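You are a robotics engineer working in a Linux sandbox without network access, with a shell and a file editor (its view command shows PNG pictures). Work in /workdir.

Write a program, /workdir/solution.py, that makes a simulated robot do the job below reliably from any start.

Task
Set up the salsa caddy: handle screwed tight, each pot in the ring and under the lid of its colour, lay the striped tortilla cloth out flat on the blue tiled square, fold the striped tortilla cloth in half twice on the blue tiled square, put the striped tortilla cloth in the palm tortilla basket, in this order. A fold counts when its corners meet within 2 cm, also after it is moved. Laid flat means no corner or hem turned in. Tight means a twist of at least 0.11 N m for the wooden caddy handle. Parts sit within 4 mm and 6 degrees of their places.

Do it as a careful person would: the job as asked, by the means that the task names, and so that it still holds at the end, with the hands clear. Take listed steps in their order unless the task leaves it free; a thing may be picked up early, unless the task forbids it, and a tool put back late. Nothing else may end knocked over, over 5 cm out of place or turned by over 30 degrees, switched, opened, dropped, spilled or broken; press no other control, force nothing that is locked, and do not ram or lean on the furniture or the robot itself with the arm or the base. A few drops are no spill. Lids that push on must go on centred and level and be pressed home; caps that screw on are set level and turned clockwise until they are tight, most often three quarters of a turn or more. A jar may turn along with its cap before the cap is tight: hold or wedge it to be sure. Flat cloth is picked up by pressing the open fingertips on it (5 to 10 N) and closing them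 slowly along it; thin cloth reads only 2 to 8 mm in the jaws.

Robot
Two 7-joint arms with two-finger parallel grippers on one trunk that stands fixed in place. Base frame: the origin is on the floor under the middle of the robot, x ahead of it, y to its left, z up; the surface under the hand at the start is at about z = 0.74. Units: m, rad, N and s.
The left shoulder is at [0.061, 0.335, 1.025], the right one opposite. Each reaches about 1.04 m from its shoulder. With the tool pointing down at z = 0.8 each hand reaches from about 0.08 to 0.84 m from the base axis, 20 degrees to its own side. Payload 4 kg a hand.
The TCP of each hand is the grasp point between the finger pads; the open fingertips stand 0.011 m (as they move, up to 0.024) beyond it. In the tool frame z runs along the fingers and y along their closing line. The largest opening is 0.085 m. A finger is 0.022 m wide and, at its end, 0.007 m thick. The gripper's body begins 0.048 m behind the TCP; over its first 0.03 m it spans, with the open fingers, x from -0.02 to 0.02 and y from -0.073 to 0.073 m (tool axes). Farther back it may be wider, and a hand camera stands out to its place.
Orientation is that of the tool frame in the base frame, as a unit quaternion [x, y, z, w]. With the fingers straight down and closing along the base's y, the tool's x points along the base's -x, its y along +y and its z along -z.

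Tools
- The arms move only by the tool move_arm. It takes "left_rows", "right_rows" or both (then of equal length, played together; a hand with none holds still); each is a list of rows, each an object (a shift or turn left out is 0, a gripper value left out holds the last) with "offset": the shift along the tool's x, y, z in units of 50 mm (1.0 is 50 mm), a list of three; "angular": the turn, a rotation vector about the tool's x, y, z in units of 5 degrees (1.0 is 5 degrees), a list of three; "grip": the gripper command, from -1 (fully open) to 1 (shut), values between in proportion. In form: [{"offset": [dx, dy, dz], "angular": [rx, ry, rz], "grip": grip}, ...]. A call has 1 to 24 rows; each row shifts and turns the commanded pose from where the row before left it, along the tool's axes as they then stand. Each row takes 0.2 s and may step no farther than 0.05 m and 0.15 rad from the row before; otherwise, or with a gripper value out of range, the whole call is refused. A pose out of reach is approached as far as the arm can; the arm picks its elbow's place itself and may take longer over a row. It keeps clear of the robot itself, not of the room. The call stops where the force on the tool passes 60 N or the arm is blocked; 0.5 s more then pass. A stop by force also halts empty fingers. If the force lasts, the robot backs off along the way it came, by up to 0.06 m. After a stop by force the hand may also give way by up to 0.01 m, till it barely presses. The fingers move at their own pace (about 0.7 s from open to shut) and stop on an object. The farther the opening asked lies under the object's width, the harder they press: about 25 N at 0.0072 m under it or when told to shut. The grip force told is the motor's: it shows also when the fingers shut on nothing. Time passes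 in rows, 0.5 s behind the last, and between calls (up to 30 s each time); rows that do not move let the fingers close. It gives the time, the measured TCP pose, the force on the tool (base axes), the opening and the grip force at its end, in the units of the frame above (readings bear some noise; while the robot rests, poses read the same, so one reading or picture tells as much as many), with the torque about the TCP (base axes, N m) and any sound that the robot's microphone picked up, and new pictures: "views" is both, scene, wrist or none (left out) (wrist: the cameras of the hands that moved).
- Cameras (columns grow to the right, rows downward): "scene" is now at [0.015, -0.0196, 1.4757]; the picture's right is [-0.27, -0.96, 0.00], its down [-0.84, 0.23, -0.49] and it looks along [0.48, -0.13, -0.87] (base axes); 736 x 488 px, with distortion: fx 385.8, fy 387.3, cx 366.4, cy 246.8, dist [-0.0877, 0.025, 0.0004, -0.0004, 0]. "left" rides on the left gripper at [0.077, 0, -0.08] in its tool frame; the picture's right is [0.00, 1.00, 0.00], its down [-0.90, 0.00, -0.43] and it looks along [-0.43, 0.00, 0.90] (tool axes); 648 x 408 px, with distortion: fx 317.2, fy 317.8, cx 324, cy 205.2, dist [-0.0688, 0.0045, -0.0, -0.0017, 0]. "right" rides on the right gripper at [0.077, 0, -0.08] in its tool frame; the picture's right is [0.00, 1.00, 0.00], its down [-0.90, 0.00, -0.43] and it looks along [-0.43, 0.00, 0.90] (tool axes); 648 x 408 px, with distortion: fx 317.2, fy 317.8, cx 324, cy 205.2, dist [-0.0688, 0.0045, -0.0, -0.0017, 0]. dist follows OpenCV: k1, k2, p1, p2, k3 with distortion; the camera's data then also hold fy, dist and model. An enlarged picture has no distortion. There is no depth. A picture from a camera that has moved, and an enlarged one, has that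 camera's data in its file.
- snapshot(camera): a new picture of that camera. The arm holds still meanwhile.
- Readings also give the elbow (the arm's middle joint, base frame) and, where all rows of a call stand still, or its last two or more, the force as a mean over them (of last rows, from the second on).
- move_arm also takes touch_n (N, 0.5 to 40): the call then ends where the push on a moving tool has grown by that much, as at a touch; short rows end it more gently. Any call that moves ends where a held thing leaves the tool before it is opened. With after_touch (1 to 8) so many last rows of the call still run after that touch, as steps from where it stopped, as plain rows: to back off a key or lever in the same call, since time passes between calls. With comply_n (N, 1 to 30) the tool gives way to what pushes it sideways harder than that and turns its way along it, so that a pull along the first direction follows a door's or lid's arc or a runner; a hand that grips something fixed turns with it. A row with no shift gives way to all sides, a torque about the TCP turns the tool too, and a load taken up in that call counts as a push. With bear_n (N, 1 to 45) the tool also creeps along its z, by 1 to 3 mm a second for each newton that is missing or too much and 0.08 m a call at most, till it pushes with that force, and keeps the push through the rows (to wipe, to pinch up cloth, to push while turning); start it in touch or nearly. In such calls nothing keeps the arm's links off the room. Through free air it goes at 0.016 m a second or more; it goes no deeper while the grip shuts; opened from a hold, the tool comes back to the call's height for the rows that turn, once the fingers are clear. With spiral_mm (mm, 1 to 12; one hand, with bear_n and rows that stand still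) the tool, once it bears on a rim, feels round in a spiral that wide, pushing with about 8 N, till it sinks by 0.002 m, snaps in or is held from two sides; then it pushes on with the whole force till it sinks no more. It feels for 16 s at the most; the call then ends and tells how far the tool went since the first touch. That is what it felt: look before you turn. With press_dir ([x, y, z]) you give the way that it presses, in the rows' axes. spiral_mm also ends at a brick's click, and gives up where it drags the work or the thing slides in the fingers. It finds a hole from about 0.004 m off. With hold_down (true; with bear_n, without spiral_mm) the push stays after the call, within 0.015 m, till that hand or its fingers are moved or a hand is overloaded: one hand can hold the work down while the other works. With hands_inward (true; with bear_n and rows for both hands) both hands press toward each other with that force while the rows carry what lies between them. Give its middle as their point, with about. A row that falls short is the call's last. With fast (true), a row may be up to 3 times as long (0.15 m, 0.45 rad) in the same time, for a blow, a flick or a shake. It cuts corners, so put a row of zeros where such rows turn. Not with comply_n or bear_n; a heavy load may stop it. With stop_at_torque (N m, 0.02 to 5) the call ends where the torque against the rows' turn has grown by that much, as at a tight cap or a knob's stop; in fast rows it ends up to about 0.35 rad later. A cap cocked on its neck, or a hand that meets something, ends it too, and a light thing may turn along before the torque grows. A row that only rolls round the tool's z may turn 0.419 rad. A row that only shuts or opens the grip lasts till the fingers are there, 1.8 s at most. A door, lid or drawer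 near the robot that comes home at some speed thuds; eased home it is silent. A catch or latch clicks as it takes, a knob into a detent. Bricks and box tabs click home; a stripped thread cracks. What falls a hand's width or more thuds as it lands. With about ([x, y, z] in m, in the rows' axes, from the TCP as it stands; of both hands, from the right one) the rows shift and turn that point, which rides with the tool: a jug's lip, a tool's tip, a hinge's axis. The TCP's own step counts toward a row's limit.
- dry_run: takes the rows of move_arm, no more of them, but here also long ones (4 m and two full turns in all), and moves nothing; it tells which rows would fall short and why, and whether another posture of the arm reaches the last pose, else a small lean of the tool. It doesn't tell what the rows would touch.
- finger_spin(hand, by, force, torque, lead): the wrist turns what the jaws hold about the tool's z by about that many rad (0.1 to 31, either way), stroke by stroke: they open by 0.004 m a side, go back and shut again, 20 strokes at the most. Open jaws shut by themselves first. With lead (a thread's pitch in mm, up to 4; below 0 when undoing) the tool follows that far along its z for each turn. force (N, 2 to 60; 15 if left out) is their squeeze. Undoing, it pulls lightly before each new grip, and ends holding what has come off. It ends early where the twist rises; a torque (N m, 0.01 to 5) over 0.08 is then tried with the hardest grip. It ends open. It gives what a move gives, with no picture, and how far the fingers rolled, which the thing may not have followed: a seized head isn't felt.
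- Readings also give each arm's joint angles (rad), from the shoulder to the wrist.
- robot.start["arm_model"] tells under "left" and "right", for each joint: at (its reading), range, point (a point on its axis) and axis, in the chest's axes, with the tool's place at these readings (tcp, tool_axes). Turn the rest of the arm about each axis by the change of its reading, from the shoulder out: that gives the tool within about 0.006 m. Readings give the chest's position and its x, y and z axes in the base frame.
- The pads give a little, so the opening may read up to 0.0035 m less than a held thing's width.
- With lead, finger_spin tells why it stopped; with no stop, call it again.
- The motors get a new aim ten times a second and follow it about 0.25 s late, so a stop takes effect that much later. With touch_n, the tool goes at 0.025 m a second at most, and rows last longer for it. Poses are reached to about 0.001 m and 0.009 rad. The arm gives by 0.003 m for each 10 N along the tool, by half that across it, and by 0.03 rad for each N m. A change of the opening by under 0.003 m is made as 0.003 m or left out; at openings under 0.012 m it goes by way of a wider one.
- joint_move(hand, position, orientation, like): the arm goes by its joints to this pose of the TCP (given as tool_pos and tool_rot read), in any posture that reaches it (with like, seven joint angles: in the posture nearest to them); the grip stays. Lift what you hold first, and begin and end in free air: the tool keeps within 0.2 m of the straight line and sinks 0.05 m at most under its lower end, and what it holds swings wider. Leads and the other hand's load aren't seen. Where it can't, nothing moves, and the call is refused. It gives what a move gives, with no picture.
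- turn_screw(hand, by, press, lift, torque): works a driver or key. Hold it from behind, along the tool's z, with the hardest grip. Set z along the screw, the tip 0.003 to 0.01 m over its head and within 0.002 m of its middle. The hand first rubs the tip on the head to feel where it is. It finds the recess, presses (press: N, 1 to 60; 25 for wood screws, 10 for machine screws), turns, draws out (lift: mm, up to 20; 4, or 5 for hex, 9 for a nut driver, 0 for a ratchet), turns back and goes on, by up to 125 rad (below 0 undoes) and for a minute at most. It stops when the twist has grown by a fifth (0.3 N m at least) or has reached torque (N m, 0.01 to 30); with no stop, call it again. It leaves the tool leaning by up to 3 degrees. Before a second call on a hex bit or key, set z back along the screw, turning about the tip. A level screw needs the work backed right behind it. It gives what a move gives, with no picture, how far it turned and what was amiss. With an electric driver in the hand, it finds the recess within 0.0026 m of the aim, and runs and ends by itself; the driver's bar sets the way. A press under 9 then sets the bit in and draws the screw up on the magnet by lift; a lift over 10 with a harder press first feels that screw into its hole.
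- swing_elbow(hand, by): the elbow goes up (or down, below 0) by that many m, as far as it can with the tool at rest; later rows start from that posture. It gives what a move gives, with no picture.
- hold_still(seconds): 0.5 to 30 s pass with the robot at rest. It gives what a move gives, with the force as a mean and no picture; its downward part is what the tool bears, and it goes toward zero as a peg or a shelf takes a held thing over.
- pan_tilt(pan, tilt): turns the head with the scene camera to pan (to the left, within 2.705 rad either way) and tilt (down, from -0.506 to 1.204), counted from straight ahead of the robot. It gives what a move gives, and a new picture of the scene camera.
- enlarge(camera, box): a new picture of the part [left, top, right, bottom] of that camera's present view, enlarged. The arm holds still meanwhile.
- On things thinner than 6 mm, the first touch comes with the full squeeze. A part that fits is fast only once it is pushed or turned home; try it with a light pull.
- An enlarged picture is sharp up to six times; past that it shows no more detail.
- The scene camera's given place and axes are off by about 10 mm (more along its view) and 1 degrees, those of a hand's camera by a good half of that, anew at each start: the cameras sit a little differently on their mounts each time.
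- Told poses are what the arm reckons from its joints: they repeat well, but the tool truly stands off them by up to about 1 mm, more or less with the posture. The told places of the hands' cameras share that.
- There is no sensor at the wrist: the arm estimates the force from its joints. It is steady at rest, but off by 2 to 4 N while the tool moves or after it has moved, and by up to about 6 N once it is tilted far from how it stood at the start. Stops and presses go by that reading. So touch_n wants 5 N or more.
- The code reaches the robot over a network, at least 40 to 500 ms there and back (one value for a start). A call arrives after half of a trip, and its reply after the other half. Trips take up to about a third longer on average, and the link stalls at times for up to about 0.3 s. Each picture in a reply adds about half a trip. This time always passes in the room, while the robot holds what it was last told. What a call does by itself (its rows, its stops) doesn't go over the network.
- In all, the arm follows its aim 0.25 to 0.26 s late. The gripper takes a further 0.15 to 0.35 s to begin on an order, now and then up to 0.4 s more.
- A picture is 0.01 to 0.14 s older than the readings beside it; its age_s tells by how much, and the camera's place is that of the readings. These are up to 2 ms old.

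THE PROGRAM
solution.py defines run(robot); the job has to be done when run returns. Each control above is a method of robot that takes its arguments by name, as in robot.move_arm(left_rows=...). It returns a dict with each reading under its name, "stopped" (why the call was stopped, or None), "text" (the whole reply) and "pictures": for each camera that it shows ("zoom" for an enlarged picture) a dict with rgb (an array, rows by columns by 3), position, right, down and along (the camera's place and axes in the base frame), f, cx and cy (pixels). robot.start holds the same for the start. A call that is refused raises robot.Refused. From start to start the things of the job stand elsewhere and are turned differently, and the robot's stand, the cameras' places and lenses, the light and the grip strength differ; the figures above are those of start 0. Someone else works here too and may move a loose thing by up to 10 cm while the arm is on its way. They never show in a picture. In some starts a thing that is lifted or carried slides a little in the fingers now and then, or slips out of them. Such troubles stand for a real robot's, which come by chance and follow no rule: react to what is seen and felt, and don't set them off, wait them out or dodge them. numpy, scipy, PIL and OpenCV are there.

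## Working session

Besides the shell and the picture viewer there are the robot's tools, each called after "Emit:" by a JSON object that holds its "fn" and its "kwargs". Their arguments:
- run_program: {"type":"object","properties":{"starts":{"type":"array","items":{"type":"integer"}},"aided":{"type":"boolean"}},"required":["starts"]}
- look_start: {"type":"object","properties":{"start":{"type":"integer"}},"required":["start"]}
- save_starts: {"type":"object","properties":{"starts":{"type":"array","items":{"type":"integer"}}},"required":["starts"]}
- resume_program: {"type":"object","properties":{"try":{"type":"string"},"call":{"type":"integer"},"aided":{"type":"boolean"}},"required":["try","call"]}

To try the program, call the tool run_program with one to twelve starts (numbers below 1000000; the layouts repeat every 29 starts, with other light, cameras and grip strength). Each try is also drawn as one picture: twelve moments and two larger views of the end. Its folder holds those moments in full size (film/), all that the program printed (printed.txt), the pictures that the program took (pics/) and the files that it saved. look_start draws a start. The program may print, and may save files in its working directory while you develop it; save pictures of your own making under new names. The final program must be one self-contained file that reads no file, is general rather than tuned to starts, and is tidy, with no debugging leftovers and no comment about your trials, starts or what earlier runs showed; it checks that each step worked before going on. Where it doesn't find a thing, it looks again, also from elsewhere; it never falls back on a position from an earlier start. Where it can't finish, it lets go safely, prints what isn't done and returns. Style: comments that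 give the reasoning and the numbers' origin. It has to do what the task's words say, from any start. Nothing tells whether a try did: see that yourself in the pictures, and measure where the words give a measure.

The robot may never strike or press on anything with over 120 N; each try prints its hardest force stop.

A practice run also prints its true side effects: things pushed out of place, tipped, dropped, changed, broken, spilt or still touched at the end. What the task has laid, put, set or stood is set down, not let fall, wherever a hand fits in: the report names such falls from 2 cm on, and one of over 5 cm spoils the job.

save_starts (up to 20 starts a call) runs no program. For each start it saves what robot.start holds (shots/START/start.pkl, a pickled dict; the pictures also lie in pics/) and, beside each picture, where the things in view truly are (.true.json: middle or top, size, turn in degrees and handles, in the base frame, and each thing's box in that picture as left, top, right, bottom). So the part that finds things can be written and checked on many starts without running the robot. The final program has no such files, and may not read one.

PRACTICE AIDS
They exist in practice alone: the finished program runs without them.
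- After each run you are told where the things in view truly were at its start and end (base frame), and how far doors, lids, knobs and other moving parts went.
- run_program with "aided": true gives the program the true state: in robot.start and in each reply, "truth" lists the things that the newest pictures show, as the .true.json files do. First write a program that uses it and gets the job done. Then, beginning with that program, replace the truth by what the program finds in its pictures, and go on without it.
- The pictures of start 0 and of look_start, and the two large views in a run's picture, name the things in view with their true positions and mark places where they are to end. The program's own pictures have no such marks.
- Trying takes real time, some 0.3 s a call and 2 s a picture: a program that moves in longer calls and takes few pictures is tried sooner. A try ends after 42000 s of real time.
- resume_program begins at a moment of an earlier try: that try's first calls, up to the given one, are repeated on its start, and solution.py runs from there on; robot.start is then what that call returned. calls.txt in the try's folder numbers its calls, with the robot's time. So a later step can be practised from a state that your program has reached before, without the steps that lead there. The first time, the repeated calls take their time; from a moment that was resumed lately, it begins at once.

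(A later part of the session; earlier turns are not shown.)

```bash
cd /workdir/dev && cat src/30_parts.py src/50_sheet.py
```

```text
# ---------------------------------------------------------------- seeing the caddy's parts

COLOURS = ("red", "green", "white")
RIM = 0.029                 # pots, lids and rings all have a rim of this radius, to 1 mm
BASE_RADIUS = 0.098
PLATE = 0.018               # thickness of the stone base
# The circles (radius, height over the foot) that outline each part, measured in pictures. Of pots
# and rings only the top edge counts: their glazed walls mirror the table and have no clear outline.
PROFILE = {"pot": [(0.0286, 0.042)],
           "lid": [(0.0293, 0.008), (0.0293, 0.006), (0.007, 0.03)],
           "ring": [(0.0297, 0.012)],
           "handle": [(0.014, 0.0), (0.014, 0.112), (0.011, 0.12), (0.005, 0.124)]}
SEAT = {"ring": PLATE, "pot": PLATE, "lid": PLATE + 0.036}      # each foot's height; a lid's plug is 6 mm deep
RING_CIRCLE = 0.0643        # from the stud to the middle of each ring
BOARD = 0.008               # thickness of the prep board
UPRIGHT = (0.01, 0.01, 30, 1, 1)        # trust in a guess whose height and tilt are known


def tint(rgb, colour):
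    """How strongly each pixel has a part's colour: 0.25 to 0.8 on the part, 0 on the table."""
    red, green, blue = np.moveaxis(rgb, -1, 0)
    if colour == "red":
        strength = red - np.maximum(green, blue) - np.abs(green - blue)
    elif colour == "green":
        strength = 2 * (green - np.maximum(0.85 * red, 1.2 * blue))
    elif colour == "white":
        strength = rgb.min(axis=-1) - 0.7 * np.ptp(rgb, axis=-1) - 0.15
    elif colour == "grey":
        strength = 0.6 - 1.5 * np.ptp(rgb, axis=-1) / (rgb.max(axis=-1) + 0.05)
    else:       # brown: redder than the table, however dark, but yellower or darker than the red glaze
        redder = np.clip((0.75 * red - green) / (red + 0.1) * 6, 0, 0.7)
        strength = redder * np.clip((0.25 - tint(rgb, "red")) * 8, 0, 1) * (blue < green + 0.25 * (red - green))
    return np.maximum(strength, 0)


class Part:
    """A turned part: the middle of its foot and its axis. `support` is the share of its outline
    that the pictures bore out."""

    def __init__(self, kind, colour, foot, axis=UP, support=0.0):
        self.kind, self.colour, self.support = kind, colour, support
        self.foot, self.axis = np.array(foot, float), np.array(axis, float)

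    def __str__(self):
        return f"{self.colour} {self.kind}"

    @property
    def tilt(self):
        return np.linalg.norm(swing(UP, self.axis))

    def at(self, height):
        return self.foot + height * self.axis

    def points(self):
        circle = OUTWARD @ turned(swing(UP, self.axis))[:, :2].T
        return np.concatenate([self.at(height) + radius * circle for radius, height in PROFILE[self.kind]])

    def layer(self, view):
        """A picture in which this part is bright against what lies round it."""
        layer = tint(view.rgb, self.colour)
        if self.kind == "pot" and self.colour != "white":
            # Red salsa may reach the brim of either pot, and highlights on the brim have no colour.
            layer = np.maximum(layer, tint(view.rgb, "red")) + view.rgb[..., COLOURS.index(self.colour)] / 2
        return layer


OUTWARD = toward(np.arange(60) * 2 * np.pi / 60).T


def edges_near(view, layer, points, reach):
    """For each outward direction in the picture: which of the points lies farthest that way,
    the pixel within `reach` of it where the layer falls most steeply, and that pixel's weight
    (NaN where it can't be seen)."""
    pixels = view.project(points)
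    farthest = np.argmax(pixels @ OUTWARD.T, axis=0)
    steps = np.arange(-reach - 1.5, reach + 1.6, 0.25)
    probes = pixels[farthest, None] + steps[:, None] * OUTWARD[:, None]
    fall = -ndimage.gaussian_filter1d(view.at_pixels(probes, layer), 3.5, axis=1, order=1, mode="nearest")
    best = (np.arange(len(OUTWARD)), np.argmax(fall * np.exp(-0.5 * (steps / reach) ** 4), axis=1))
    weight = np.where(view.shows(probes).all(axis=1), np.clip(fall[best] / 0.015, 0, 1), np.nan)
    return farthest, probes[best], weight


def fit_part(views, guess, reaches=(0.007, 0.004, 0.003, 0.002), trust=(0.01, 0.01, 0.01, 0.002, 0.002)):
    """Fit a part's place and tilt to its outline in the views, searching ever closer. `trust`
    weighs the guess's x, y, z and two tilts against one point of the outline."""
    views = [view for view in views if view.shows(view.project(guess.points())).mean() > 0.4]
    if not views:
        return Part(guess.kind, guess.colour, guess.foot, guess.axis)
    layers = [guess.layer(view) for view in views]
    scales = [np.linalg.norm(guess.foot - view.pos) / view.focal[0] for view in views]      # m a pixel

    def part_of(x):
        return Part(guess.kind, guess.colour, x[:3], unit([x[3], x[4], 1]))

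    def misfit(x):
        points = part_of(x).points()
        return np.concatenate([np.sum((view.project(points[farthest]) - found) * OUTWARD, axis=1) * scale
                               for view, scale, (farthest, found, _) in zip(views, scales, edges)])

    def robust_misfit(x):
        capped = np.tanh(misfit(x) * 3 / reach) * reach / 3
        return np.concatenate([np.nan_to_num(weight) * capped, (x - start) * trust])

    start = x = np.concatenate([guess.foot, guess.axis[:2] / guess.axis[2]])
    for reach in reaches:
        edges = [edges_near(view, layer, part_of(x).points(), reach / scale)
                 for view, layer, scale in zip(views, layers, scales)]
        weight = np.concatenate([edge[2] for edge in edges])
        x = least_squares(robust_misfit, x, x_scale=[1, 1, 1, 30, 30], ftol=1e-3, method="lm").x
    part = part_of(x)
    part.support = np.nansum(weight * (np.abs(misfit(x)) < 0.001)) / max(np.isfinite(weight).sum(), 40)
    return part


def sweep(views, chart, colour, heights):
    """For each height, the mean over the views of a colour's strength on the chart."""
    layers = [tint(view.rgb, colour) for view in views]
    for height in heights:
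        drawn = [view.draw(chart, height, layer) for view, layer in zip(views, layers)]
        count = sum(seen.astype(np.float32) for _, seen in drawn)
        yield sum(layer * seen for layer, seen in drawn) / np.maximum(count, 1.5)


def find_rims(views, chart, colour):
    """Centres of the rims of one colour on a chart, the clearest first. A rim stands still from
    view to view, and so stays sharp in their mean, only in the plane of its own height."""
    reach = int(RIM / chart.cell) + 4
    radius = np.hypot(*np.mgrid[-reach:reach + 1, -reach:reach + 1]) * chart.cell
    inner, outer = np.abs(radius - RIM + 0.002) < 0.002, np.abs(radius - RIM - 0.0035) < 0.0025
    kernel = np.float32(inner / inner.sum() - outer / outer.sum())
    heights = np.arange(0.008, 0.07, 0.008)
    scores = [cv2.filter2D(np.minimum(mean, 0.6), -1, kernel) for mean in sweep(views, chart, colour, heights)]
    level, score = np.argmax(scores, axis=0), np.max(scores, axis=0)
    rims = []
    while len(rims) < 4 and score.max() > 0.1:      # true rims score 0.14 to 0.55
        peak = np.unravel_index(np.argmax(score), score.shape)
        rims.append(above(chart.xy[peak], heights[level[peak]]))
        score[np.linalg.norm(chart.xy - chart.xy[peak], axis=-1) < 1.7 * RIM] = 0
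    return rims


def fit_leaning(views, kind, colour, rim):
    """The pot or lid that has this rim. It may lean on the board's edge, so leaning guesses are
    tried too unless the level one fits well."""
    best = None
    for lean in [(0, 0), *0.3 * OUTWARD[::10]]:
        axis = unit([*lean, 1])
        part = fit_part(views, Part(kind, colour, rim - PROFILE[kind][0][1] * axis, axis))
        best = part if best is None or part.support > best.support else best
        if best.support > 0.8:
            break
    return best


def find_handle(views, chart):
    """The upright handle: the one place that is brown at every height, from every side."""
    score = np.mean(list(sweep(views, chart, "brown", (0.03, 0.06, 0.09, 0.12))), axis=0)
    score = cv2.GaussianBlur(score, (0, 0), 0.004 / chart.cell)
    return fit_part(views, Part("handle", "brown", above(chart.xy[np.unravel_index(np.argmax(score), score.shape)], BOARD)),
                    (0.012, 0.007, 0.004, 0.003, 0.002), (0.01, 0.01, 0.01, 1, 1))


def askew(part):
    """Whether a clearly seen pot or lid on the base misses the task's 4 mm and 6 degrees."""
    return part.support > 0.85 and (abs(part.foot[2] - TABLE - SEAT[part.kind]) > 0.004 or part.tilt > np.radians(6))


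def evened(rings, colour):
    """The rings' places, with that of one colour reckoned from the other two."""
    first, second = (ring for other, ring in rings.items() if other != colour)
    normal = np.cross(unit(second - first), UP)
    return {**rings, colour: (first + second) / 2 + 1.5 * RING_CIRCLE * normal * np.sign(normal @ (rings[colour] - first))}


class Layout:
    """Where the caddy's parts are, from a set of views. By colour, `tops` holds the topmost part at
    each ring and `rings` the middle of its floor; `loose` holds the other parts by (kind, colour).
    A lid on a pot has nearly the pot's outline, so `lidded` tells on which one was set."""

    def __init__(self, views, chart, lidded):
        rims = {colour: find_rims(views, chart, colour) for colour in COLOURS}
        # The base is where three rims, one of each colour, lie evenly round a middle.
        three = min(itertools.product(*rims.values()), key=unevenness, default=None)
        if three is None or unevenness(three) > 0.025:
            raise Trouble("the base's three rings were not seen")
        self.tops, self.loose = {}, {}
        for colour, on_base in zip(COLOURS, three):
            for rim in rims[colour]:
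                if rim is not on_base:
                    part = fit_leaning(views, "pot" if rim[2] > TABLE + 0.03 else "lid", colour, rim)
                    # Salsa up to the brim of another pot looks like a red rim too.
                    filling = colour == "red" and any(dist(rim, other) < 0.01 for other in rims["green"] + rims["white"])
                    if part.support > 0.45 and not (filling and part.support < 0.8):
                        self.loose.setdefault((part.kind, colour), part)
            kind = "ring" if on_base[2] < TABLE + 0.045 else "pot"      # their rims: 0.03 and 0.06 m high
            if kind == "pot" and colour in lidded and ("lid", colour) not in self.loose:
                kind = "lid"
            for later in list(SEAT)[list(SEAT).index(kind) + 1:]:
                if (later, colour) not in self.loose:
                    raise Trouble(f"the {colour} {later} was not seen")
            self.tops[colour] = (fit_part(views, Part(kind, colour, above(on_base, PLATE)), trust=UPRIGHT)
                                 if kind == "ring" else fit_leaning(views, kind, colour, on_base))
        self.handle = find_handle(views, chart)
        self.rings = {colour: above(top.at(PROFILE[top.kind][0][1]), PLATE) for colour, top in self.tops.items()}
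        # A part that sits askew or off centre hides its ring: it is the one without which the
        # rings lie best round the handle.
        colour = max(COLOURS, key=lambda colour: askew(self.tops[colour])
                     - dist(sum(evened(self.rings, colour).values()) / 3, self.handle.foot))
        top = self.tops[colour]
        if top.kind != "ring" and (askew(top) or unevenness(self.rings.values()) > 0.006):
            self.rings = evened(self.rings, colour)
            if top.support > 0.7:
                self.loose[top.kind, colour] = top
        self.stud = sum(self.rings.values()) / 3
        self.handle_on = dist(self.handle.foot, self.stud) < 0.008
        if not self.handle_on and self.handle.support < 0.3:
            raise Trouble("the handle was not seen standing")

    def obstacles(self, but):
        """(place, radius, height of the top) of the base and all pots and lids but one."""
        things = [(self.stud, BASE_RADIUS, PLATE + 0.014)]
        things += [(self.rings[colour], RIM, PLATE + 0.042) for colour, top in self.tops.items() if top.kind == "lid"]
        for part in [*self.tops.values(), *self.loose.values()]:
            if part is not but:
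                top = part.points()[:, 2].max() - TABLE
                things.append((part.at(0.03), RIM if top > 0.04 else RIM / 2, top))    # a low lid: its knob
        return things


def unevenness(three):
    """How far three points are from lying as the base's rings do."""
    return max(abs(dist(a, b) - np.sqrt(3) * RING_CIRCLE) for a, b in itertools.combinations(three, 2))


# ---------------------------------------------------------------- seeing the cloth

CLOTH = 0.295               # side of the cloth, measured as it lies flat
BASKET = 0.21               # outer side of the basket, whose corners are rounded by 0.03
BASKET_HEIGHT = 0.04
INSET = 0.032               # from a corner along the hem to a pinch: 2 cm of cloth stay beside the fingers


def fabric(rgb):
    """Masks of what has the cloth's colours, and of its magenta stripes alone. Ratios of the
    colours are used, since shadows leave them much as they are."""
    red, green, blue = np.log(np.moveaxis(cv2.GaussianBlur(rgb, (0, 0), 0.8), -1, 0) + 0.02)
    warmth, pink = red - blue, (red + blue) / 2 - green     # warmth: tiles under -0.2, cloth 0.15, wood 0.58
    striped = (pink > 0.08) & (warmth > 0.12) & (blue > green - 0.05) & (blue - green > 0.6 * pink - 0.15)
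    return striped | ((warmth > -0.06) & (warmth < 0.35) & (np.abs(pink) < 0.1)), striped & (pink > 0.35)


def fabric_on_weave(rgb):
    """The same in the basket, which tints the cloth; its weave has only a third as much blue as red."""
    stripes = fabric(rgb)[1]
    return grown(stripes, 1) | (rgb[..., 2] > 0.5 * rgb[..., 0] + 0.02), stripes


def ramp(value, bad, good):
    """A mark that goes from 0 at `bad` to 1 at `good`."""
    return np.clip((value - bad) / (good - bad), 0, 1)


class Block:
    """Something that stands on the table: a box with rounded corners, or a cylinder.
    Of a hollow one only the wall is in the way."""

    def __init__(self, frame, width, radius, height, hollow=False):
        self.frame, self.radius, self.height, self.hollow = frame, radius, height, hollow
        self.straight = width / 2 - radius

    def outside(self, points):
        """How far points lie outside its outline; below 0 within."""
        past = np.abs(self.frame.local(points)) - self.straight
        return np.linalg.norm(np.maximum(past, 0), axis=-1) + np.minimum(past.max(axis=-1), 0) - self.radius

    def clearance(self, balls):
        """The least gap to any of the balls (x, y, z, radius)."""
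        beside = np.abs(self.outside(balls)) if self.hollow else np.maximum(self.outside(balls), 0)
        return np.min(np.hypot(beside, np.maximum(balls[:, 2] - TABLE - self.height, 0)) - balls[:, 3])

    def silhouette(self, view, chart, height):
        """1 where it covers a chart that is drawn at that height."""
        rim = self.frame.world(np.sign(OUTWARD) * self.straight + OUTWARD * self.radius)
        rays = np.concatenate([above(rim, 0.005), above(rim, self.height)]) - view.pos
        points = view.pos + rays * (TABLE + height - view.pos[2]) / rays[:, 2:]
        hull = cv2.convexHull(np.int32(chart.index(points)[:, ::-1] * 16))
        return cv2.fillConvexPoly(np.zeros(chart.xy.shape[:2], np.float32), hull, 1, shift=4)


def basket_at(frame):
    return Block(frame, BASKET, 0.03, BASKET_HEIGHT, hollow=True)


def find_basket(view, near):
    """The basket within 0.13 m of `near`: its opening, as a step up in yellow, is matched at every turn."""
    chart, small = (Chart(Frame(near), (-half, half), (-half, half), 0.002) for half in (0.289, 0.159))
    red, green, blue = np.log(np.moveaxis(cv2.GaussianBlur(view.draw(chart, BASKET_HEIGHT)[0], (0, 0), 1), -1, 0) + 0.01)
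    yellow = np.clip(2 * green - red - blue, 0.12, 0.45)        # wood 0.1 to 0.25, the weave 0.3 and more
    found = []
    for yaw in np.radians(np.arange(-44, 46, 2)):
        basket = basket_at(Frame(near, yaw))
        # The outer walls count for neither side, since they take on the colour of what they face.
        within, around = (area * (1 - cv2.GaussianBlur(area, (0, 0), 4)) for area in
                          (np.float32(basket.outside(small.xy) < -0.004), 1 - basket.silhouette(view, small, BASKET_HEIGHT)))
        _, best, _, place = cv2.minMaxLoc(cv2.matchTemplate(yellow, within / within.sum() - around / around.sum(), cv2.TM_CCORR))
        found.append((best, Frame(chart.point(place[::-1]) - small.origin, yaw)))
    contrast, frame = max(found, key=lambda entry: entry[0])
    note("basket", contrast, frame.centre, frame.yaw)
    return basket_at(frame) if contrast > 0.08 else None


def find_board(view, square):
    """The purple prep board right of the square, in a list that is empty if it is not seen."""
    chart = Chart(square, (-0.22, 0.1), (-0.5, -0.1), 0.002)
    rgb, seen = view.draw(chart, BOARD)
    red, green, blue = np.moveaxis(cv2.GaussianBlur(rgb, (0, 0), 1), -1, 0)
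    purple = main_blob(opened(seen & (np.minimum(red, blue) > 1.07 * green), 6))
    return [Block(*bounding_box(chart.xy[purple]), 0, BOARD)] if purple.any() else []


def find_stripes(view, chart, height):
    """Points of the largest cluster of the cloth's stripes. Nothing else in the room is magenta,
    whereas the floor beyond the table's edge has much the cloth's hue."""
    rgb, seen = view.draw(chart, height)
    stripes = opened(fabric(rgb)[1] & seen, 1)
    points = chart.xy[stripes & main_blob(grown(stripes, round(0.04 / chart.cell)), stripes)]
    return points if len(points) * chart.cell ** 2 > 3e-4 else None


class Tip:
    """A corner of the cloth's outline, with the directions of the two edges that leave it."""

    def __init__(self, sheet, index):
        self.index, self.point = index, sheet.along(index)
        self.edges = unit([sheet.along(index + 45 * way) - sheet.along(index + 6 * way) for way in (1, -1)])
        self.inward = unit(self.edges.sum(axis=0))
        self.angle = np.arccos(np.clip(self.edges[0] @ self.edges[1], -1, 1))
        # A true corner of the cloth is square, and has one stripe, which runs along one of its edges.
        # That stripe is 11 mm wide, and begins 18 mm from one hem and 30 mm from the opposite one.
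        steps = np.arange(0.006, 0.056, 0.002)
        patch = self.point + steps[:, None, None] * self.edges[0] + steps[:, None] * self.edges[1]
        stripes = sheet.chart.read(sheet.stripes, patch)
        band = (steps > 0.013) & (steps < 0.047)
        match = max(ndimage.maximum_filter1d(side[band], 5, axis=0).mean(axis=1).max() - 4 * side[~band].mean()
                    for side in (stripes, stripes.T))
        self.true = ramp(match, 0.4, 0.9) * ramp(abs(self.angle - np.pi / 2), 0.65, 0.25)


class Sheet:
    """The cloth as one view shows it on a chart. What the `hidden` blocks cover is left out,
    since the caddy's stone and its white pot have the cloth's hue."""

    def __init__(self, view, chart, hidden=(), height=0.003, masks=fabric):
        self.chart = chart
        rgb, seen = view.draw(chart, height)
        for block in hidden:
            seen &= block.silhouette(view, chart, height) == 0
        mask, stripes = masks(rgb)
        mask = main_blob(opened(closed(mask & seen, 1), round(0.004 / chart.cell)), stripes)
        self.mask = ndimage.binary_fill_holes(mask)
        self.stripes = stripes & self.mask
        if self.stripes.sum() * chart.cell ** 2 < 2e-4:
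            raise Trouble("the cloth was not seen")
        self.open = self.mask.sum() * (chart.cell / CLOTH) ** 2     # the share of it that lies open
        self.centre = chart.xy[self.mask].mean(axis=0)
        self.depth = ndimage.distance_transform_edt(self.mask) * chart.cell
        edge = ndimage.gaussian_filter1d(chart.point(outline(self.mask)), 1.5, axis=0, mode="wrap")
        length = np.concatenate([[0], np.cumsum(np.linalg.norm(np.diff(edge, axis=0), axis=1))])
        self.edge = np.stack([np.interp(np.arange(0, length[-1], 0.001), length, values) for values in edge.T], axis=1)

    def along(self, millimetres):
        """Points of the outline, which runs anticlockwise."""
        return self.edge[millimetres % len(self.edge)]

    def tips(self):
        ahead, behind = (np.roll(self.edge, shift, axis=0) - self.edge for shift in (-25, 25))
        angle = np.angle((behind @ [1, 1j]) / (ahead @ [1, 1j])) % (2 * np.pi)
        sharpest = (angle == ndimage.minimum_filter1d(angle, 45, mode="wrap")) & (angle < 2.65)
        return [Tip(self, index) for index in np.flatnonzero(sharpest)]

    def hem(self):
        """How much each point of the outline looks like a hem: stripes run along a hem or square
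        to it, while a chance fold cuts them at any angle. Angles times four make the two alike."""
        down, across = np.gradient(cv2.GaussianBlur(np.float32(self.stripes), (0, 0), 1.5))
        slope = (down + 1j * across) * np.exp(1j * self.chart.frame.yaw) * (self.depth > 0.006)
        grain, weight = (ndimage.gaussian_filter(layer, 0.015 / self.chart.cell)
                         for layer in (slope ** 4, np.abs(slope) ** 4))
        grain /= weight + 1e-7
        tangent = unit(np.roll(self.edge, -12, axis=0) - np.roll(self.edge, 12, axis=0)) @ [1, 1j]
        rows, cols = np.round(self.chart.index(self.edge)).astype(int).T
        return np.real(grain[rows, cols] / tangent ** 4)

    def corners(self):
        """Where straight lines fitted to four sides meet: far left, near left, near right, far right."""
        frame, size = bounding_box(self.edge, self.chart.frame.yaw)
        local = frame.local(self.edge)
        side = np.argmin(np.hstack([size / 2 - local, size / 2 + local]), axis=1)
        lines = []
        for number in range(4):
            dx, dy, x, y = cv2.fitLine(np.float32(self.edge[side == number] * 1000), cv2.DIST_L1, 0, 0.01, 0.001)[:, 0]
            lines.append(np.cross([x / 1000, y / 1000, 1], [dx, dy, 0]))
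        meets = np.cross(lines, np.roll(lines, -1, axis=0))
        return meets[:, :2] / (meets[:, 2:] + 1e-9)

    @property
    def sides(self):
        """Lengths of the left, near, right and far side."""
        return np.linalg.norm(self.corners - np.roll(self.corners, -1, axis=0), axis=1)

    def ends(self):
        """The points of the outline that lie nearest to the corners."""
        return self.edge[np.linalg.norm(self.corners[:, None] - self.edge, axis=-1).argmin(axis=1)]

    @property
    def blunt(self):
        """How far the outline stays short of each corner: 0.004 at a whole one, more at one turned in."""
        return np.linalg.norm(self.corners - self.ends, axis=1)

    def pinch_place(self, tip, along, inset):
        """The place nearest to a tip at which jaws that close across `along` stand well within the
        outline. A hem that gets into the jaws is squeezed into a lasting curl."""
        near, inset = tip.point, inset + 0.006 * (1 - tip.true)
        cells = self.chart.xy[self.mask & (np.linalg.norm(self.chart.xy - near, axis=-1) < 0.075)]
        margins = Frame((0, 0), heading(along)).world([(x, y) for x in (-0.011, 0.011) for y in (-0.03, 0.03)]
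                                                      + [(-inset, 0), (inset, 0)])
        outside = (1 - self.chart.read(self.mask, cells[:, None] + margins)).sum(axis=1)
        return cells[np.argmin(np.linalg.norm(cells - near, axis=1) + 0.02 * outside)]

    def handholds(self, inset):
        """Pairs of places to hang the cloth up by, each with a mark and the direction in which the
        rest of the cloth lies. Best is a whole hem with its two corners. Hung by part of a hem, the
        cloth comes down with the next hem in the open, and two corners are neighbours two times in three."""
        for first, second in itertools.permutations(self.tips, 2):
            length = (second.index - first.index) % len(self.edge)
            chord = dist(first.point, second.point)
            if not 0.115 < chord < 1.1 * CLOTH:
                continue
            hem = ramp(np.roll(self.hem, -first.index)[12:length - 12].mean(), 0.0, 0.75)
            hem *= ramp(chord * 1000 / length, 0.8, 0.94)
            mark = max(hem, 0.3) * min(chord / CLOTH, 1) + 0.25 * (first.true + second.true)
            along = second.point - first.point
            if hem > 0.3 or first.index < second.index:
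                places = [self.pinch_place(tip, along, inset) for tip in (first, second)]
                yield mark, places, toward(heading(along) + np.pi / 2) if hem > 0.3 else unit(self.centre - np.mean(places, axis=0))
```

```bash
cd /workdir/dev && cat fv.py folds.py seq.py | head -120; for d in ../runs/0[4-8]*; do e=$(grep -a "act END" $d/out.txt 2>/dev/null | tail -1); if [ -n "$e" ] && grep -aq "NOTE DONE" $d/out.txt; then echo "$(basename $d) $e $(grep -a 'NOTE look' $d/out.txt | tail -1 | cut -c1-170)"; fi; done
```

```text
"""fv.py N cols RUN..: looks after fold N with true corners"""
import sys,glob,re,pickle,numpy as np,cv2
src=''.join(open(f).read() for f in sorted(glob.glob('/workdir/dev/src/*.py')))
exec(src); note=lambda *a:None
N=int(sys.argv[1]); cols=int(sys.argv[2]); tiles=[]
for r in sys.argv[3:]:
  for run in sorted(glob.glob('/workdir/runs/'+r)):
    prev=None;order=None
    try: c0,y0,m0,T=pickle.load(open(run+'/cal.pkl','rb'))
    except Exception: continue
    sq=Frame(c0,y0)
    for l in open(run+'/out.txt'):
        if l.startswith('NOTE look'):
            m=re.search(r'([\d.]+) (\[\[.*\]\])',l)
            if not m: continue
            o,c=float(m.group(1)),np.array(eval(m.group(2)))
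            st=0 if o>.93 else 1 if .44<o<.58 and prev==0 else 2 if .2<o<.36 and prev==1 else None
            if st==0: order=[np.argmax(c[:,:2]@d) for d in ((1,1),(1,-1),(-1,-1),(-1,1))]
            elif st==N:
                c=c[order]; D=np.linalg.norm(c[:,None]-c,axis=2); gap=D.max() if N>1 else max(D[0,1],D[2,3])
                k=int(l.split()[2]); _,pic,t=pickle.load(open(run+'/look%02d.pkl'%k,'rb'))
                v=View(pic,'scene',m0['scene']); s=Sheet(v,Chart(sq,(-.21,.25),(-.19,.22),.0015))
                print(run.split('/')[-1],k,'gap %2.0f'%gap,'open %.3f'%s.open,(s.sides*1e3).round(),(s.blunt*1e3).round())
                h=(.165,.095) if N==1 else (.1,.1)
                ch=Chart(Frame(s.centre,sq.yaw),(-h[0],h[0]),(-h[1],h[1]),.00065 if N==2 else .001)
                im=np.ascontiguousarray((v.draw(ch,.003)[0]*255).clip(0,255).astype(np.uint8)[::-1,::-1])
                for n,p in zip('abcd',c):
                    q=np.array(im.shape[:2])-1-ch.index(sq.world(p[:2]/1e3)); q=(int(q[1]),int(q[0]))
                    cv2.circle(im,q,1,(0,150,0),-1); cv2.putText(im,n,(q[0]+2,q[1]-2),0,.35,(0,120,0),1)
                cv2.putText(im,'%s g%.0f'%(run.split('start')[-1],gap),(2,12),0,.45,(255,255,0),1)
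                tiles.append(im)
            prev=st
while len(tiles)%cols: tiles.append(tiles[0]*0)
cv2.imwrite('/workdir/view/a.png',np.vstack([np.hstack(tiles[i:i+cols]) for i in range(0,len(tiles),cols)])[...,::-1])
"""corners by layer: a far left, b far right, c near right, d near left of the flat cloth"""
import sys,glob,re,numpy as np
f=lambda v:'(%3d,%3d)'%tuple(np.round(v[:2]))
for r in sys.argv[1:]:
  for run in sorted(glob.glob('/workdir/runs/'+r)):
    prev=None;pin=[];line='';order=None
    for l in open(run+'/out.txt'):
        if l.startswith('NOTE lifted'): pin=[round(x*1e3,1) for x in eval(re.search(r'\[.*?\]',l).group(0))]
        if l.startswith('NOTE look'):
            m=re.search(r'([\d.]+) (\[\[.*\]\])',l)
            if not m: continue
            o,c=float(m.group(1)),np.array(eval(m.group(2)))
            st=0 if o>.93 else 1 if .44<o<.58 and prev==0 else 2 if .2<o<.36 and prev==1 else 3 if prev==2 and c[:,1].mean()>200 else None
            if st==0:
                if line: print(line); line=''
                order=[np.argmax(c[:,:2]@d) for d in ((1,1),(1,-1),(-1,-1),(-1,1))]; flat=c[order]
            elif st:
                c=c[order]; D=np.linalg.norm(c[:,None]-c,axis=2)
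                if st==1: line=run.split('/')[-1].replace('_start',':').ljust(8)+'z%2d F1 %2d a-b%s d-c%s'%(flat[:,2].max(),max(D[0,1],D[2,3]),f(c[0]-c[1]),f(c[3]-c[2]))
                else: line+=' | %s %3d a-b%s d-c%s ab-cd%s'%('F2' if st==2 else 'B',D.max(),f(c[0]-c[1]),f(c[3]-c[2]),f((c[0]+c[1]-c[2]-c[3])/2))+(' %s'%pin if st==2 else '')
            prev=st
    if line: print(line)
import sys,glob,re
for r in sys.argv[1:]:
  for run in sorted(glob.glob('/workdir/runs/'+r),key=lambda p:(p.split('_start')[0],int(p.split('start')[-1]))):
    o=[]
    for l in open(run+'/out.txt'):
        w=l.split()
        if l.startswith('NOTE look'): o.append('\n   ' [:0]+'| %s:%s'%(w[2],w[4] if w[3]=='open' else '-'))
        elif l.startswith('NOTE hold'): o.append('H%.1f%s'%(float(w[2]),'+' if float(w[-2])>0 else '-'))
        elif l.startswith('NOTE stretched'): o.append('s%s%d'%(w[2][0],float(w[3])*1e3))
        elif l.startswith('NOTE trail'): o.append('T')
        elif l.startswith('NOTE smooth'): o.append('S')
        elif l.startswith('NOTE act'): o.append(' '.join(w[2:]))
        elif l.startswith('NOTE DONE'): o.append('DONE')
        elif l.startswith('PRINT') or re.match(r'^\w*\.?\w*(Error|Trouble|Slipped)',l) or l.startswith(('Trouble','Slipped')): o.append('['+l.strip().replace('PRINT ','').replace('flatten: ','')[:60]+']')
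    print(run.split('/')[-1],' '.join(o))
066_start100 NOTE act END 8 NOTE look 10 open 0.26 sides [148. 150. 147. 147.] blunt [1. 4. 2. 4.] 0.26 [[-147, 409, 6], [-151, 407, 6], [-153, 405, 7], [-153, 404, 9]]
066_start106 NOTE act END 407 NOTE look 22 open 0.97 sides [288. 283. 289. 298.] blunt [ 5. 20.  5.  4.] 0.94 [[144, 142, 3], [140, -154, 1], [-140, -153, 12], [-130, 119, 3]]
066_start108 NOTE act END 419 NOTE look 22 open 0.98 sides [292. 287. 292. 294.] blunt [ 4. 11.  1.  5.] 1.0 [[-151, -146, 1], [-137, 131, 1], [143, 150, 1], [141, -148, 1]]
066_start110 NOTE act END 415 NOTE look 22 open 0.96 sides [290. 291. 286. 286.] blunt [ 1.  2. 22.  5.] 0.94 [[147, -134, 1], [142, 151, 6], [-151, 155, 1], [-117, -109, 2]]
066_start87 NOTE act END 63 NOTE look 22 open 0.29 sides [153. 182. 167. 148.] blunt [11.  4. 42.  8.] 0.29 [[-63, 49, 1], [-71, 63, 2], [-69, 101, 1], [-23, 98, 2]]
066_start88 NOTE act END 321 NOTE look 22 open 0.86 sides [276. 271. 278. 278.] blunt [ 9.  7. 18. 34.] 0.87 [[122, 122, 1], [-131, 112, 1], [-95, -116, 1], [117, -105, 13]]
066_start90 NOTE act END 10 NOTE look 13 open 0.25 sides [146. 146. 145. 145.] blunt [ 1.  1. 14.  3.] 0.27 [[-129, 354, 6], [-135, 355, 7], [-136, 359, 11], [-136, 356, 12]]
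066_start91 NOTE act END 77 NOTE look 22 open 0.28 sides [180. 166. 149. 141.] blunt [ 4. 39.  9.  2.] 0.28 [[-181, 336, 6], [-145, 395, 6], [-151, 394, 7], [-172, 326, 27]]
066_start93 NOTE act END 50 NOTE look 22 open 0.50 sides [296. 147. 294. 145.] blunt [4. 4. 4. 1.] 0.51 [[-147, 72, 7], [-142, 69, 1], [152, 73, 1], [146, 70, 12]]
066_start97 NOTE act END 15 NOTE look 13 open 0.26 sides [148. 149. 149. 148.] blunt [2. 3. 2. 2.] 0.26 [[-128, 387, 8], [-124, 383, 21], [-126, 386, 6], [-126, 386, 7]]
066_start98 NOTE act END 419 NOTE look 22 open 0.95 sides [275. 288. 294. 291.] blunt [ 2. 21.  4.  4.] 0.95 [[-154, -143, 1], [-107, 120, 2], [145, 147, 1], [140, -146, 1]]
066_start99 NOTE act END 5 NOTE look 10 open 0.26 sides [149. 149. 149. 149.] blunt [1. 2. 2. 3.] 0.26 [[-156, 395, 6], [-157, 397, 7], [-160, 398, 8], [-159, 394, 9]]
079_start174 NOTE act END 258 NOTE look 19 open 0.36 sides [108. 262. 144. 258.] blunt [19.  1. 23.  8.] 0.37 [[-159, -111, 4], [-58, 106, 1], [-67, 136, 8], [-29, -100, 0]]
079_start175 NOTE act END 389 NOTE look 22 open 0.96 sides [286. 295. 288. 286.] blunt [ 4.  1. 15. 22.] 0.96 [[-148, 155, 3], [146, 147, 1], [106, -131, 1], [-141, -127, 10]]
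079_start176 NOTE act END 408 NOTE look 22 open 0.82 sides [243. 288. 255. 279.] blunt [ 2.  4. 31.  3.] 0.83 [[-97, 177, 1], [154, 130, 14], [143, -134, 1], [-84, -83, 1]]
079_start177 NOTE act END 177 
079_start178 NOTE act END 354 NOTE look 22 open 0.63 sides [141. 258. 306. 288.] blunt [ 2. 12. 21.  8.] 0.64 [[174, 130, 6], [100, 67, 1], [-128, -53, 1], [140, -152, 6]]
079_start179 NOTE act END 304 NOTE look 22 open 0.49 sides [307. 146. 293. 139.] blunt [ 5. 14.  4. 10.] 0.49 [[156, 61, 2], [-130, 80, 1], [-148, 71, 2], [129, 48, 1]]
079_start180 NOTE act END 268 NOTE look 22 open 0.47 sides [269. 353.  26. 290.] blunt [ 5. 70. 13. 31.] 0.48 [[-87, 39, 1], [147, 126, 6], [113, -125, 18], [134, -84, 1]]
079_start181 NOTE act END 5 NOTE look 21 open 0.25 sides [146. 149. 145. 141.] blunt [2. 4. 3. 2.] 0.26 [[-159, 390, 11], [-157, 390, 6], [-157, 394, 9], [-160, 391, 10]]
079_start182 NOTE act END 420 NOTE look 22 open 0.98 sides [289. 287. 292. 295.] blunt [ 2. 11.  1.  3.] 0.99 [[-190, -157, 5], [-181, 119, 1], [98, 150, 3], [104, -146, 1]]
079_start183 NOTE act END 297 NOTE look 22 open 0.97 sides [289. 291. 286. 290.] blunt [2. 3. 3. 0.] 0.98 [[-143, -147, 1], [143, -145, 8], [149, 146, 1], [-143, 148, 1]]
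079_start184 NOTE act END 21 NOTE look 22 open 0.50 sides [295. 145. 291. 147.] blunt [2. 2. 5. 3.] 0.51 [[146, 72, 5], [144, 59, 1], [-148, 70, 2], [-147, 73, 3]]
079_start185 NOTE act END 415 NOTE look 22 open 0.96 sides [288. 288. 284. 287.] blunt [ 9.  2. 10.  2.] 0.96 [[138, -145, 2], [-136, -118, 1], [-144, 162, 1], [132, 133, 0]]
```

```bash
cd /workdir/dev && python3 seq.py '079*' | cut -c1-900; grep -a -B4 "blocked" ../runs/079_start183/out.txt | grep -a "NOTE pair\|blocked" | cut -c1-420 | head -20
```

```text
079_start174 CADDY@684 | 1:- | 2:0.26 H0.5- H0.5+ sF229 | 3:0.45 H1.3- sT208 | 4:0.50 H1.4+ sF230 | 5:0.86 S1:89 | 6:0.92 S2:14 | 7:0.92 H1.5- sT205 | 8:0.79 S2:72 | 9:0.80 H1.6+ | 10:0.91 S1:46 | 11:0.93 S2:21 | 12:0.97 | 13:0.51 | 14:0.27 [do: the corners do not meet after fold 2] | 15:0.27 H0.7- sT90 | 16:0.25 H0.5+ sT82 | 17:0.31 H0.6- sT170 | 18:0.37 H0.6- sT189 | 19:0.36 H0.6+ sT199 [TimeoutError] END 258
079_start175 [place: stopped in row 6 (right hand): the held thing left th] [place: the white lid is no longer where it was seen] [place: the white lid did not go into its seat] CADDY@776 | 1:0.03 | 2:0.27 H0.5+ sT218 | 3:0.35 H0.9- sT146 | 4:0.56 H1.4+ sT209 | 5:0.88 S1:49 | 6:0.92 S3:24 | 7:0.93 S0:15 | 8:0.95 H1.5+ | 9:0.91 S0:42 | 10:0.97 S2:15 | 11:0.97 | 12:0.50 | 13:0.26 [do: the corners do not meet after fold 2] | 14:0.26 H0.8+ sT82 | 15:0.38 H0.4- sT209 | 16:0.40 H0.6- | 17:0.39 H1.0+ sT210 | 18:0.78 H1.0- sT197 | 19:0.79 S3:50 | 20:0.90 S2:37 | 21:0.93 S0:23 | 22:0.96 U3.1:21(33,27) END 389
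079_start176 CADDY@556 | 1:- | 2:0.26 H0.4+ H0.2- H0.2- sT137 | 3:0.48 H0.9+ sT185 | 4:0.72 H1.1- sT181 | 5:0.71 H1.1+ sT212 | 6:0.82 S2:78 [a pose was out of reach] | 7:0.83 S0:40 | 8:0.93 U3.0:32(32,64) [a pose was out of reach] | 9:0.93 U3.1:32(33,64) | 10:0.88 H1.3- sF226 | 11:0.94 U3.0:34(46,56) [a pose was out of reach] | 12:0.94 U3.1:34(46,56) [stopped in row 16 (left hand): the arm was blocked (hand on ] | 13:0.85 H1.3+ sT207 | 14:0.78 S1:87 | 15:0.78 S3:42 | 16:0.77 H1.5+ sT213 | 17:0.87 U1.0:35(39,57) [stopped in row 4 (right hand): the arm was blocked; the comm] | 18:0.78 S1:79 | 19:0.89 U3.1:27(55,75)x U3.0:27(55,75) | 20:0.88 U1.1:29(35,47) | 21:0.86 H1.6+ sF229 | 22:0.82 H1.0- sT194 END 408
079_start177 [mount_handle: the handle was not seen standing] [mount_handle: the handle was not seen standing] [mount_handle: the handle was not seen standing] [mount_handle: the handle was not seen standing] [Not done: handle, red pot, green pot, white pot, red lid, gr] DONE END 177
079_start178 CADDY@565 | 1:- | 2:0.34 H0.7- sF231 | 3:0.40 H0.8+ [a pinch got no cloth] | 4:0.40 H0.7+ sT94 | 5:0.45 H1.2+ sT191 | 6:0.94 S1:24 | 7:0.96 S3:14 | 8:0.97 | 9:0.50 | 10:0.27 [do: the corners do not meet after fold 2] | 11:0.26 H0.6- sT69 | 12:0.50 H1.0+ | 13:0.50 H0.9- H0.8+ | 14:0.51 H1.0+ | 15:0.97 S2:18 | 16:0.98 | 17:0.51 [do: the corners do not meet after fold 1] | 18:0.51 H1.1+ | 19:0.37 H1.0- | 20:0.47 H1.0+ | 21:0.64 H1.2+ [a pinch got no cloth] | 22:0.63 H1.4+ sT212 [TimeoutError] END 354
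079_start179 CADDY@581 | 1:0.03 | 2:0.28 H0.5- sF226 | 3:0.77 H1.1- sT208 | 4:0.80 S3:97 | 5:0.81 S0:24 | 6:0.82 S1:15 | 7:0.86 H1.5+ | 8:0.98 | 9:0.50 | 10:0.28 [do: the corners do not meet after fold 2] | 11:0.28 H1.1- sT93 | 12:0.41 H0.7+ sF230 | 13:0.39 H0.9- sT101 | 14:0.52 H0.7+ sF230 | 15:0.89 U2.0:37(51,56) | 16:0.78 H1.0- sT180 | 17:0.77 H0.8- sT185 | 18:0.81 S2:54 | 19:0.94 S0:27 | 20:0.97 S3:20 | 21:0.97 | 22:0.49 [do: the corners do not meet after fold 1] END 304
079_start180 [place: the red lid did not go into its seat] CADDY@677 | 1:- | 2:0.31 H0.9- sT118 | 3:0.63 H1.1+ sT212 | 4:0.96 S2:22 | 5:0.98 | 6:0.51 | 7:0.27 [do: the corners do not meet after fold 2] | 8:0.27 H0.7- sT82 | 9:0.49 H1.4+ | 10:0.48 H1.1+ | 11:0.52 H1.4- | 12:0.62 H1.2- | 13:0.82 S0:59 | 14:0.89 S2:53 | 15:0.96 S3:21 | 16:0.97 | 17:0.50 | 18:0.27 [do: the corners do not meet after fold 2] | 19:0.27 H1.0+ sT84 | 20:0.32 H0.5- sT191 | 21:0.43 H0.9+ sT176 | 22:0.47 H0.9+ [TimeoutError] END 268
079_start181 CADDY@628 | 1:- | 2:0.25 H0.4+ sT124 | 3:0.52 H1.4+ sT215 | 4:0.87 S0:52 | 5:0.97 S2:15 | 6:0.98 S1:16 | 7:0.98 | 8:0.51 [do: the corners do not meet after fold 1] | 9:0.51 H1.3+ | 10:0.48 H1.1+ | 11:0.54 H1.3- sF230 | 12:0.85 S2:52 | 13:0.95 S0:19 | 14:0.98 | 15:0.50 [do: the corners do not meet after fold 1] | 16:0.51 H1.0+ | 17:0.97 | 18:0.50 | 19:0.26 | 20:0.08 | 21:0.25 DONE END 5
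079_start182 CADDY@761 | 1:0.03 | 2:0.32 H0.5+ sF232 | 3:0.40 H0.7- H0.7- H0.5- sF231 | 4:0.42 H1.2+ sT202 | 5:0.73 H0.9- sT175 | 6:0.73 H1.4+ | 7:0.95 S1:30 | 8:0.97 S2:17 | 9:0.97 U2.0:13(13,21) | 10:0.94 S2:44 | 11:0.97 S3:45 | 12:0.98 S1:21 | 13:0.99 U2.1:12(13,14) | 14:0.96 S1:52x S2:19x S0:14 | 15:0.97 H1.5+ | 16:0.96 S0:28 | 17:0.97 S1:16 | 18:0.99 U1.0:11(11,16) | 19:0.94 S1:37x S0:31x S2:18 | 20:0.97 U1.1:13(14,15) | 21:0.93 S0:50 | 22:0.98 S3:35 END 420
079_start183 [place: the white lid did not go into its seat] CADDY@644 | 1:0.03 | 2:0.31 H0.9+ [stopped in row 24 (left hand): the arm was blocked (arm near] | 3:0.32 H0.8+ [stopped in row 24 (left hand): the arm was blocked (arm near] | 4:0.32 H0.8+ [stopped in row 24 (left hand): the arm was blocked (arm near] | 5:0.32 H0.8+ [stopped in row 24 (left hand): the arm was blocked (arm near] | 6:0.32 T | 7:0.42 H0.6- sT121 | 8:0.80 H1.4+ sT197 | 9:0.97 S1:20 | 10:0.99 | 11:0.50 | 12:0.32 [do: the corners do not meet after fold 2] | 13:0.32 H0.8- [the cloth slipped out of the fingers] | 14:0.38 H0.5+ [a pinch got no cloth] | 15:0.38 H1.0+ sT154 | 16:0.36 H0.8+ sT137 | 17:0.50 H1.1+ sT165 | 18:0.87 S2:53x S3:26 | 19:0.89 S0:20 | 20:0.95 H1.5- | 21:0.97 S3:14 | 22:0.97 END 297
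079_start184 CADDY@596 | 1:- | 2:0.27 H0.6- H0.5- [a pinch got no cloth] | 3:0.27 H0.5- [a pinch got no cloth] | 4:0.27 H0.7+ sF229 | 5:0.49 H1.0- sT216 | 6:0.81 S3:75 | 7:0.83 S1:39 | 8:0.84 H1.5+ | 9:0.96 S2:16x S1:14 | 10:0.98 | 11:0.50 | 12:0.27 [do: the corners do not meet after fold 2] | 13:0.27 H0.7+ sT80 | 14:0.32 H0.3- sF231 | 15:0.33 H0.3+ sF227 | 16:0.40 H0.5+ sT185 | 17:0.82 S0:60x S3:33 | 18:0.93 S1:22 | 19:0.96 S2:20x H1.5+ sF227 | 20:0.96 S1:17 | 21:0.98 | 22:0.50 END 21
079_start185 CADDY@640 | 1:- | 2:0.26 H0.3- sT99 | 3:0.43 H0.6+ sF231 | 4:0.46 H1.0- sT173 | 5:0.68 H1.2+ | 6:0.91 U1.0:29(52,58) | 7:0.77 H1.3+ sT206 | 8:0.92 S1:42 | 9:0.93 S2:27 | 10:0.95 S0:27 | 11:0.97 S3:17 | 12:0.97 U0.0:14(15,14) [stopped in row 9 (right hand): the arm was blocked; the comm] | 13:0.91 S0:33 | 14:0.95 S1:25 | 15:0.96 S2:14 | 16:0.95 U2.1:16(21,18) | 17:0.91 S1:48x S2:32x S0:23 [a pose was out of reach] | 18:0.91 S3:15x U2.0:15(48,18) | 19:0.86 S2:48 | 20:0.93 S0:23 | 21:0.94 S1:18 | 22:0.96 H1.4+ END 415
NOTE pair [ 0.6193  0.0647 -1.8789  0.1338  0.004   0.    ] (0, 3.141592653589793) 0.0126
  #308 move_arm t=691.8 real=1091  l[24] p=[0.7255, 0.0424, 0.9552] F=[0.2, -1.5, -0.1] Mz=0.07 o=0.04 g=0.0 q7=-0.379 e=[0.44, 0.262, 1.1929] r[24] p=[0.4923, 0.0846, 0.9594] F=[1.7, -1.5, 0.1] Mz=0.1 o=0.0404 g=0.0 q7=-1.089 e=[0.2829, -0.142, 1.3281] stopped in row 24 (left hand): the arm was blocked (arm near the other arm); the commanded pose is now the measured one ['stops so far: 1']
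PRINT flatten: stopped in row 24 (left hand): the arm was blocked (arm near the other arm); the commanded pose is now the measured one
NOTE pair [ 0.6193  0.0647 -1.8863  0.1404  0.004   0.    ] (0, 3.141592653589793) 0.0131
  #319 move_arm t=717.5 real=1113  l[24] p=[0.7267, 0.0458, 0.9573] F=[0.2, -1.1, -0.7] Mz=-0.02 o=0.04 g=0.1 q7=-0.374 e=[0.4421, 0.2619, 1.1881] r[24] p=[0.4935, 0.0826, 0.9591] F=[0.8, -1.0, 0.0] Mz=-0.03 o=0.0404 g=0.1 q7=-1.089 e=[0.2829, -0.141, 1.328] stopped in row 24 (left hand): the arm was blocked (arm near the other arm); the commanded pose is now the measured one ['stops so far: 2']
PRINT flatten: stopped in row 24 (left hand): the arm was blocked (arm near the other arm); the commanded pose is now the measured one
NOTE pair [ 0.62    0.064  -1.8802  0.148   0.004   0.    ] (0, 3.141592653589793) 0.0134
  #330 move_arm t=742.3 real=1138  l[24] p=[0.7267, 0.0423, 0.9563] F=[0.1, -1.1, -1.0] Mz=0.12 o=0.04 g=0.0 q7=-0.372 e=[0.4408, 0.2589, 1.1891] r[24] p=[0.491, 0.0825, 0.9567] F=[-0.4, 1.0, -2.0] Mz=0.12 o=0.0404 g=0.0 q7=-1.087 e=[0.2809, -0.1422, 1.3299] stopped in row 24 (left hand): the arm was blocked (arm near the other arm); the commanded pose is now the measured one ['stops so far: 3']
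PRINT flatten: stopped in row 24 (left hand): the arm was blocked (arm near the other arm); the commanded pose is now the measured one
NOTE pair [ 0.62    0.064  -1.8802  0.148   0.004   0.    ] (0, 3.141592653589793) 0.0134
  #341 move_arm t=767.3 real=1163  l[24] p=[0.7225, 0.0461, 0.9551] F=[-0.4, -0.9, -2.0] Mz=0.09 o=0.04 g=0.1 q7=-0.396 e=[0.4419, 0.2672, 1.1899] r[24] p=[0.4947, 0.0776, 0.9577] F=[0.5, 0.3, 0.0] Mz=-0.1 o=0.0404 g=0.0 q7=-1.082 e=[0.282, -0.1441, 1.3301] stopped in row 24 (left hand): the arm was blocked (arm near the other arm); the commanded pose is now the measured one ['stops so far: 4']
PRINT flatten: stopped in row 24 (left hand): the arm was blocked (arm near the other arm); the commanded pose is now the measured one
```

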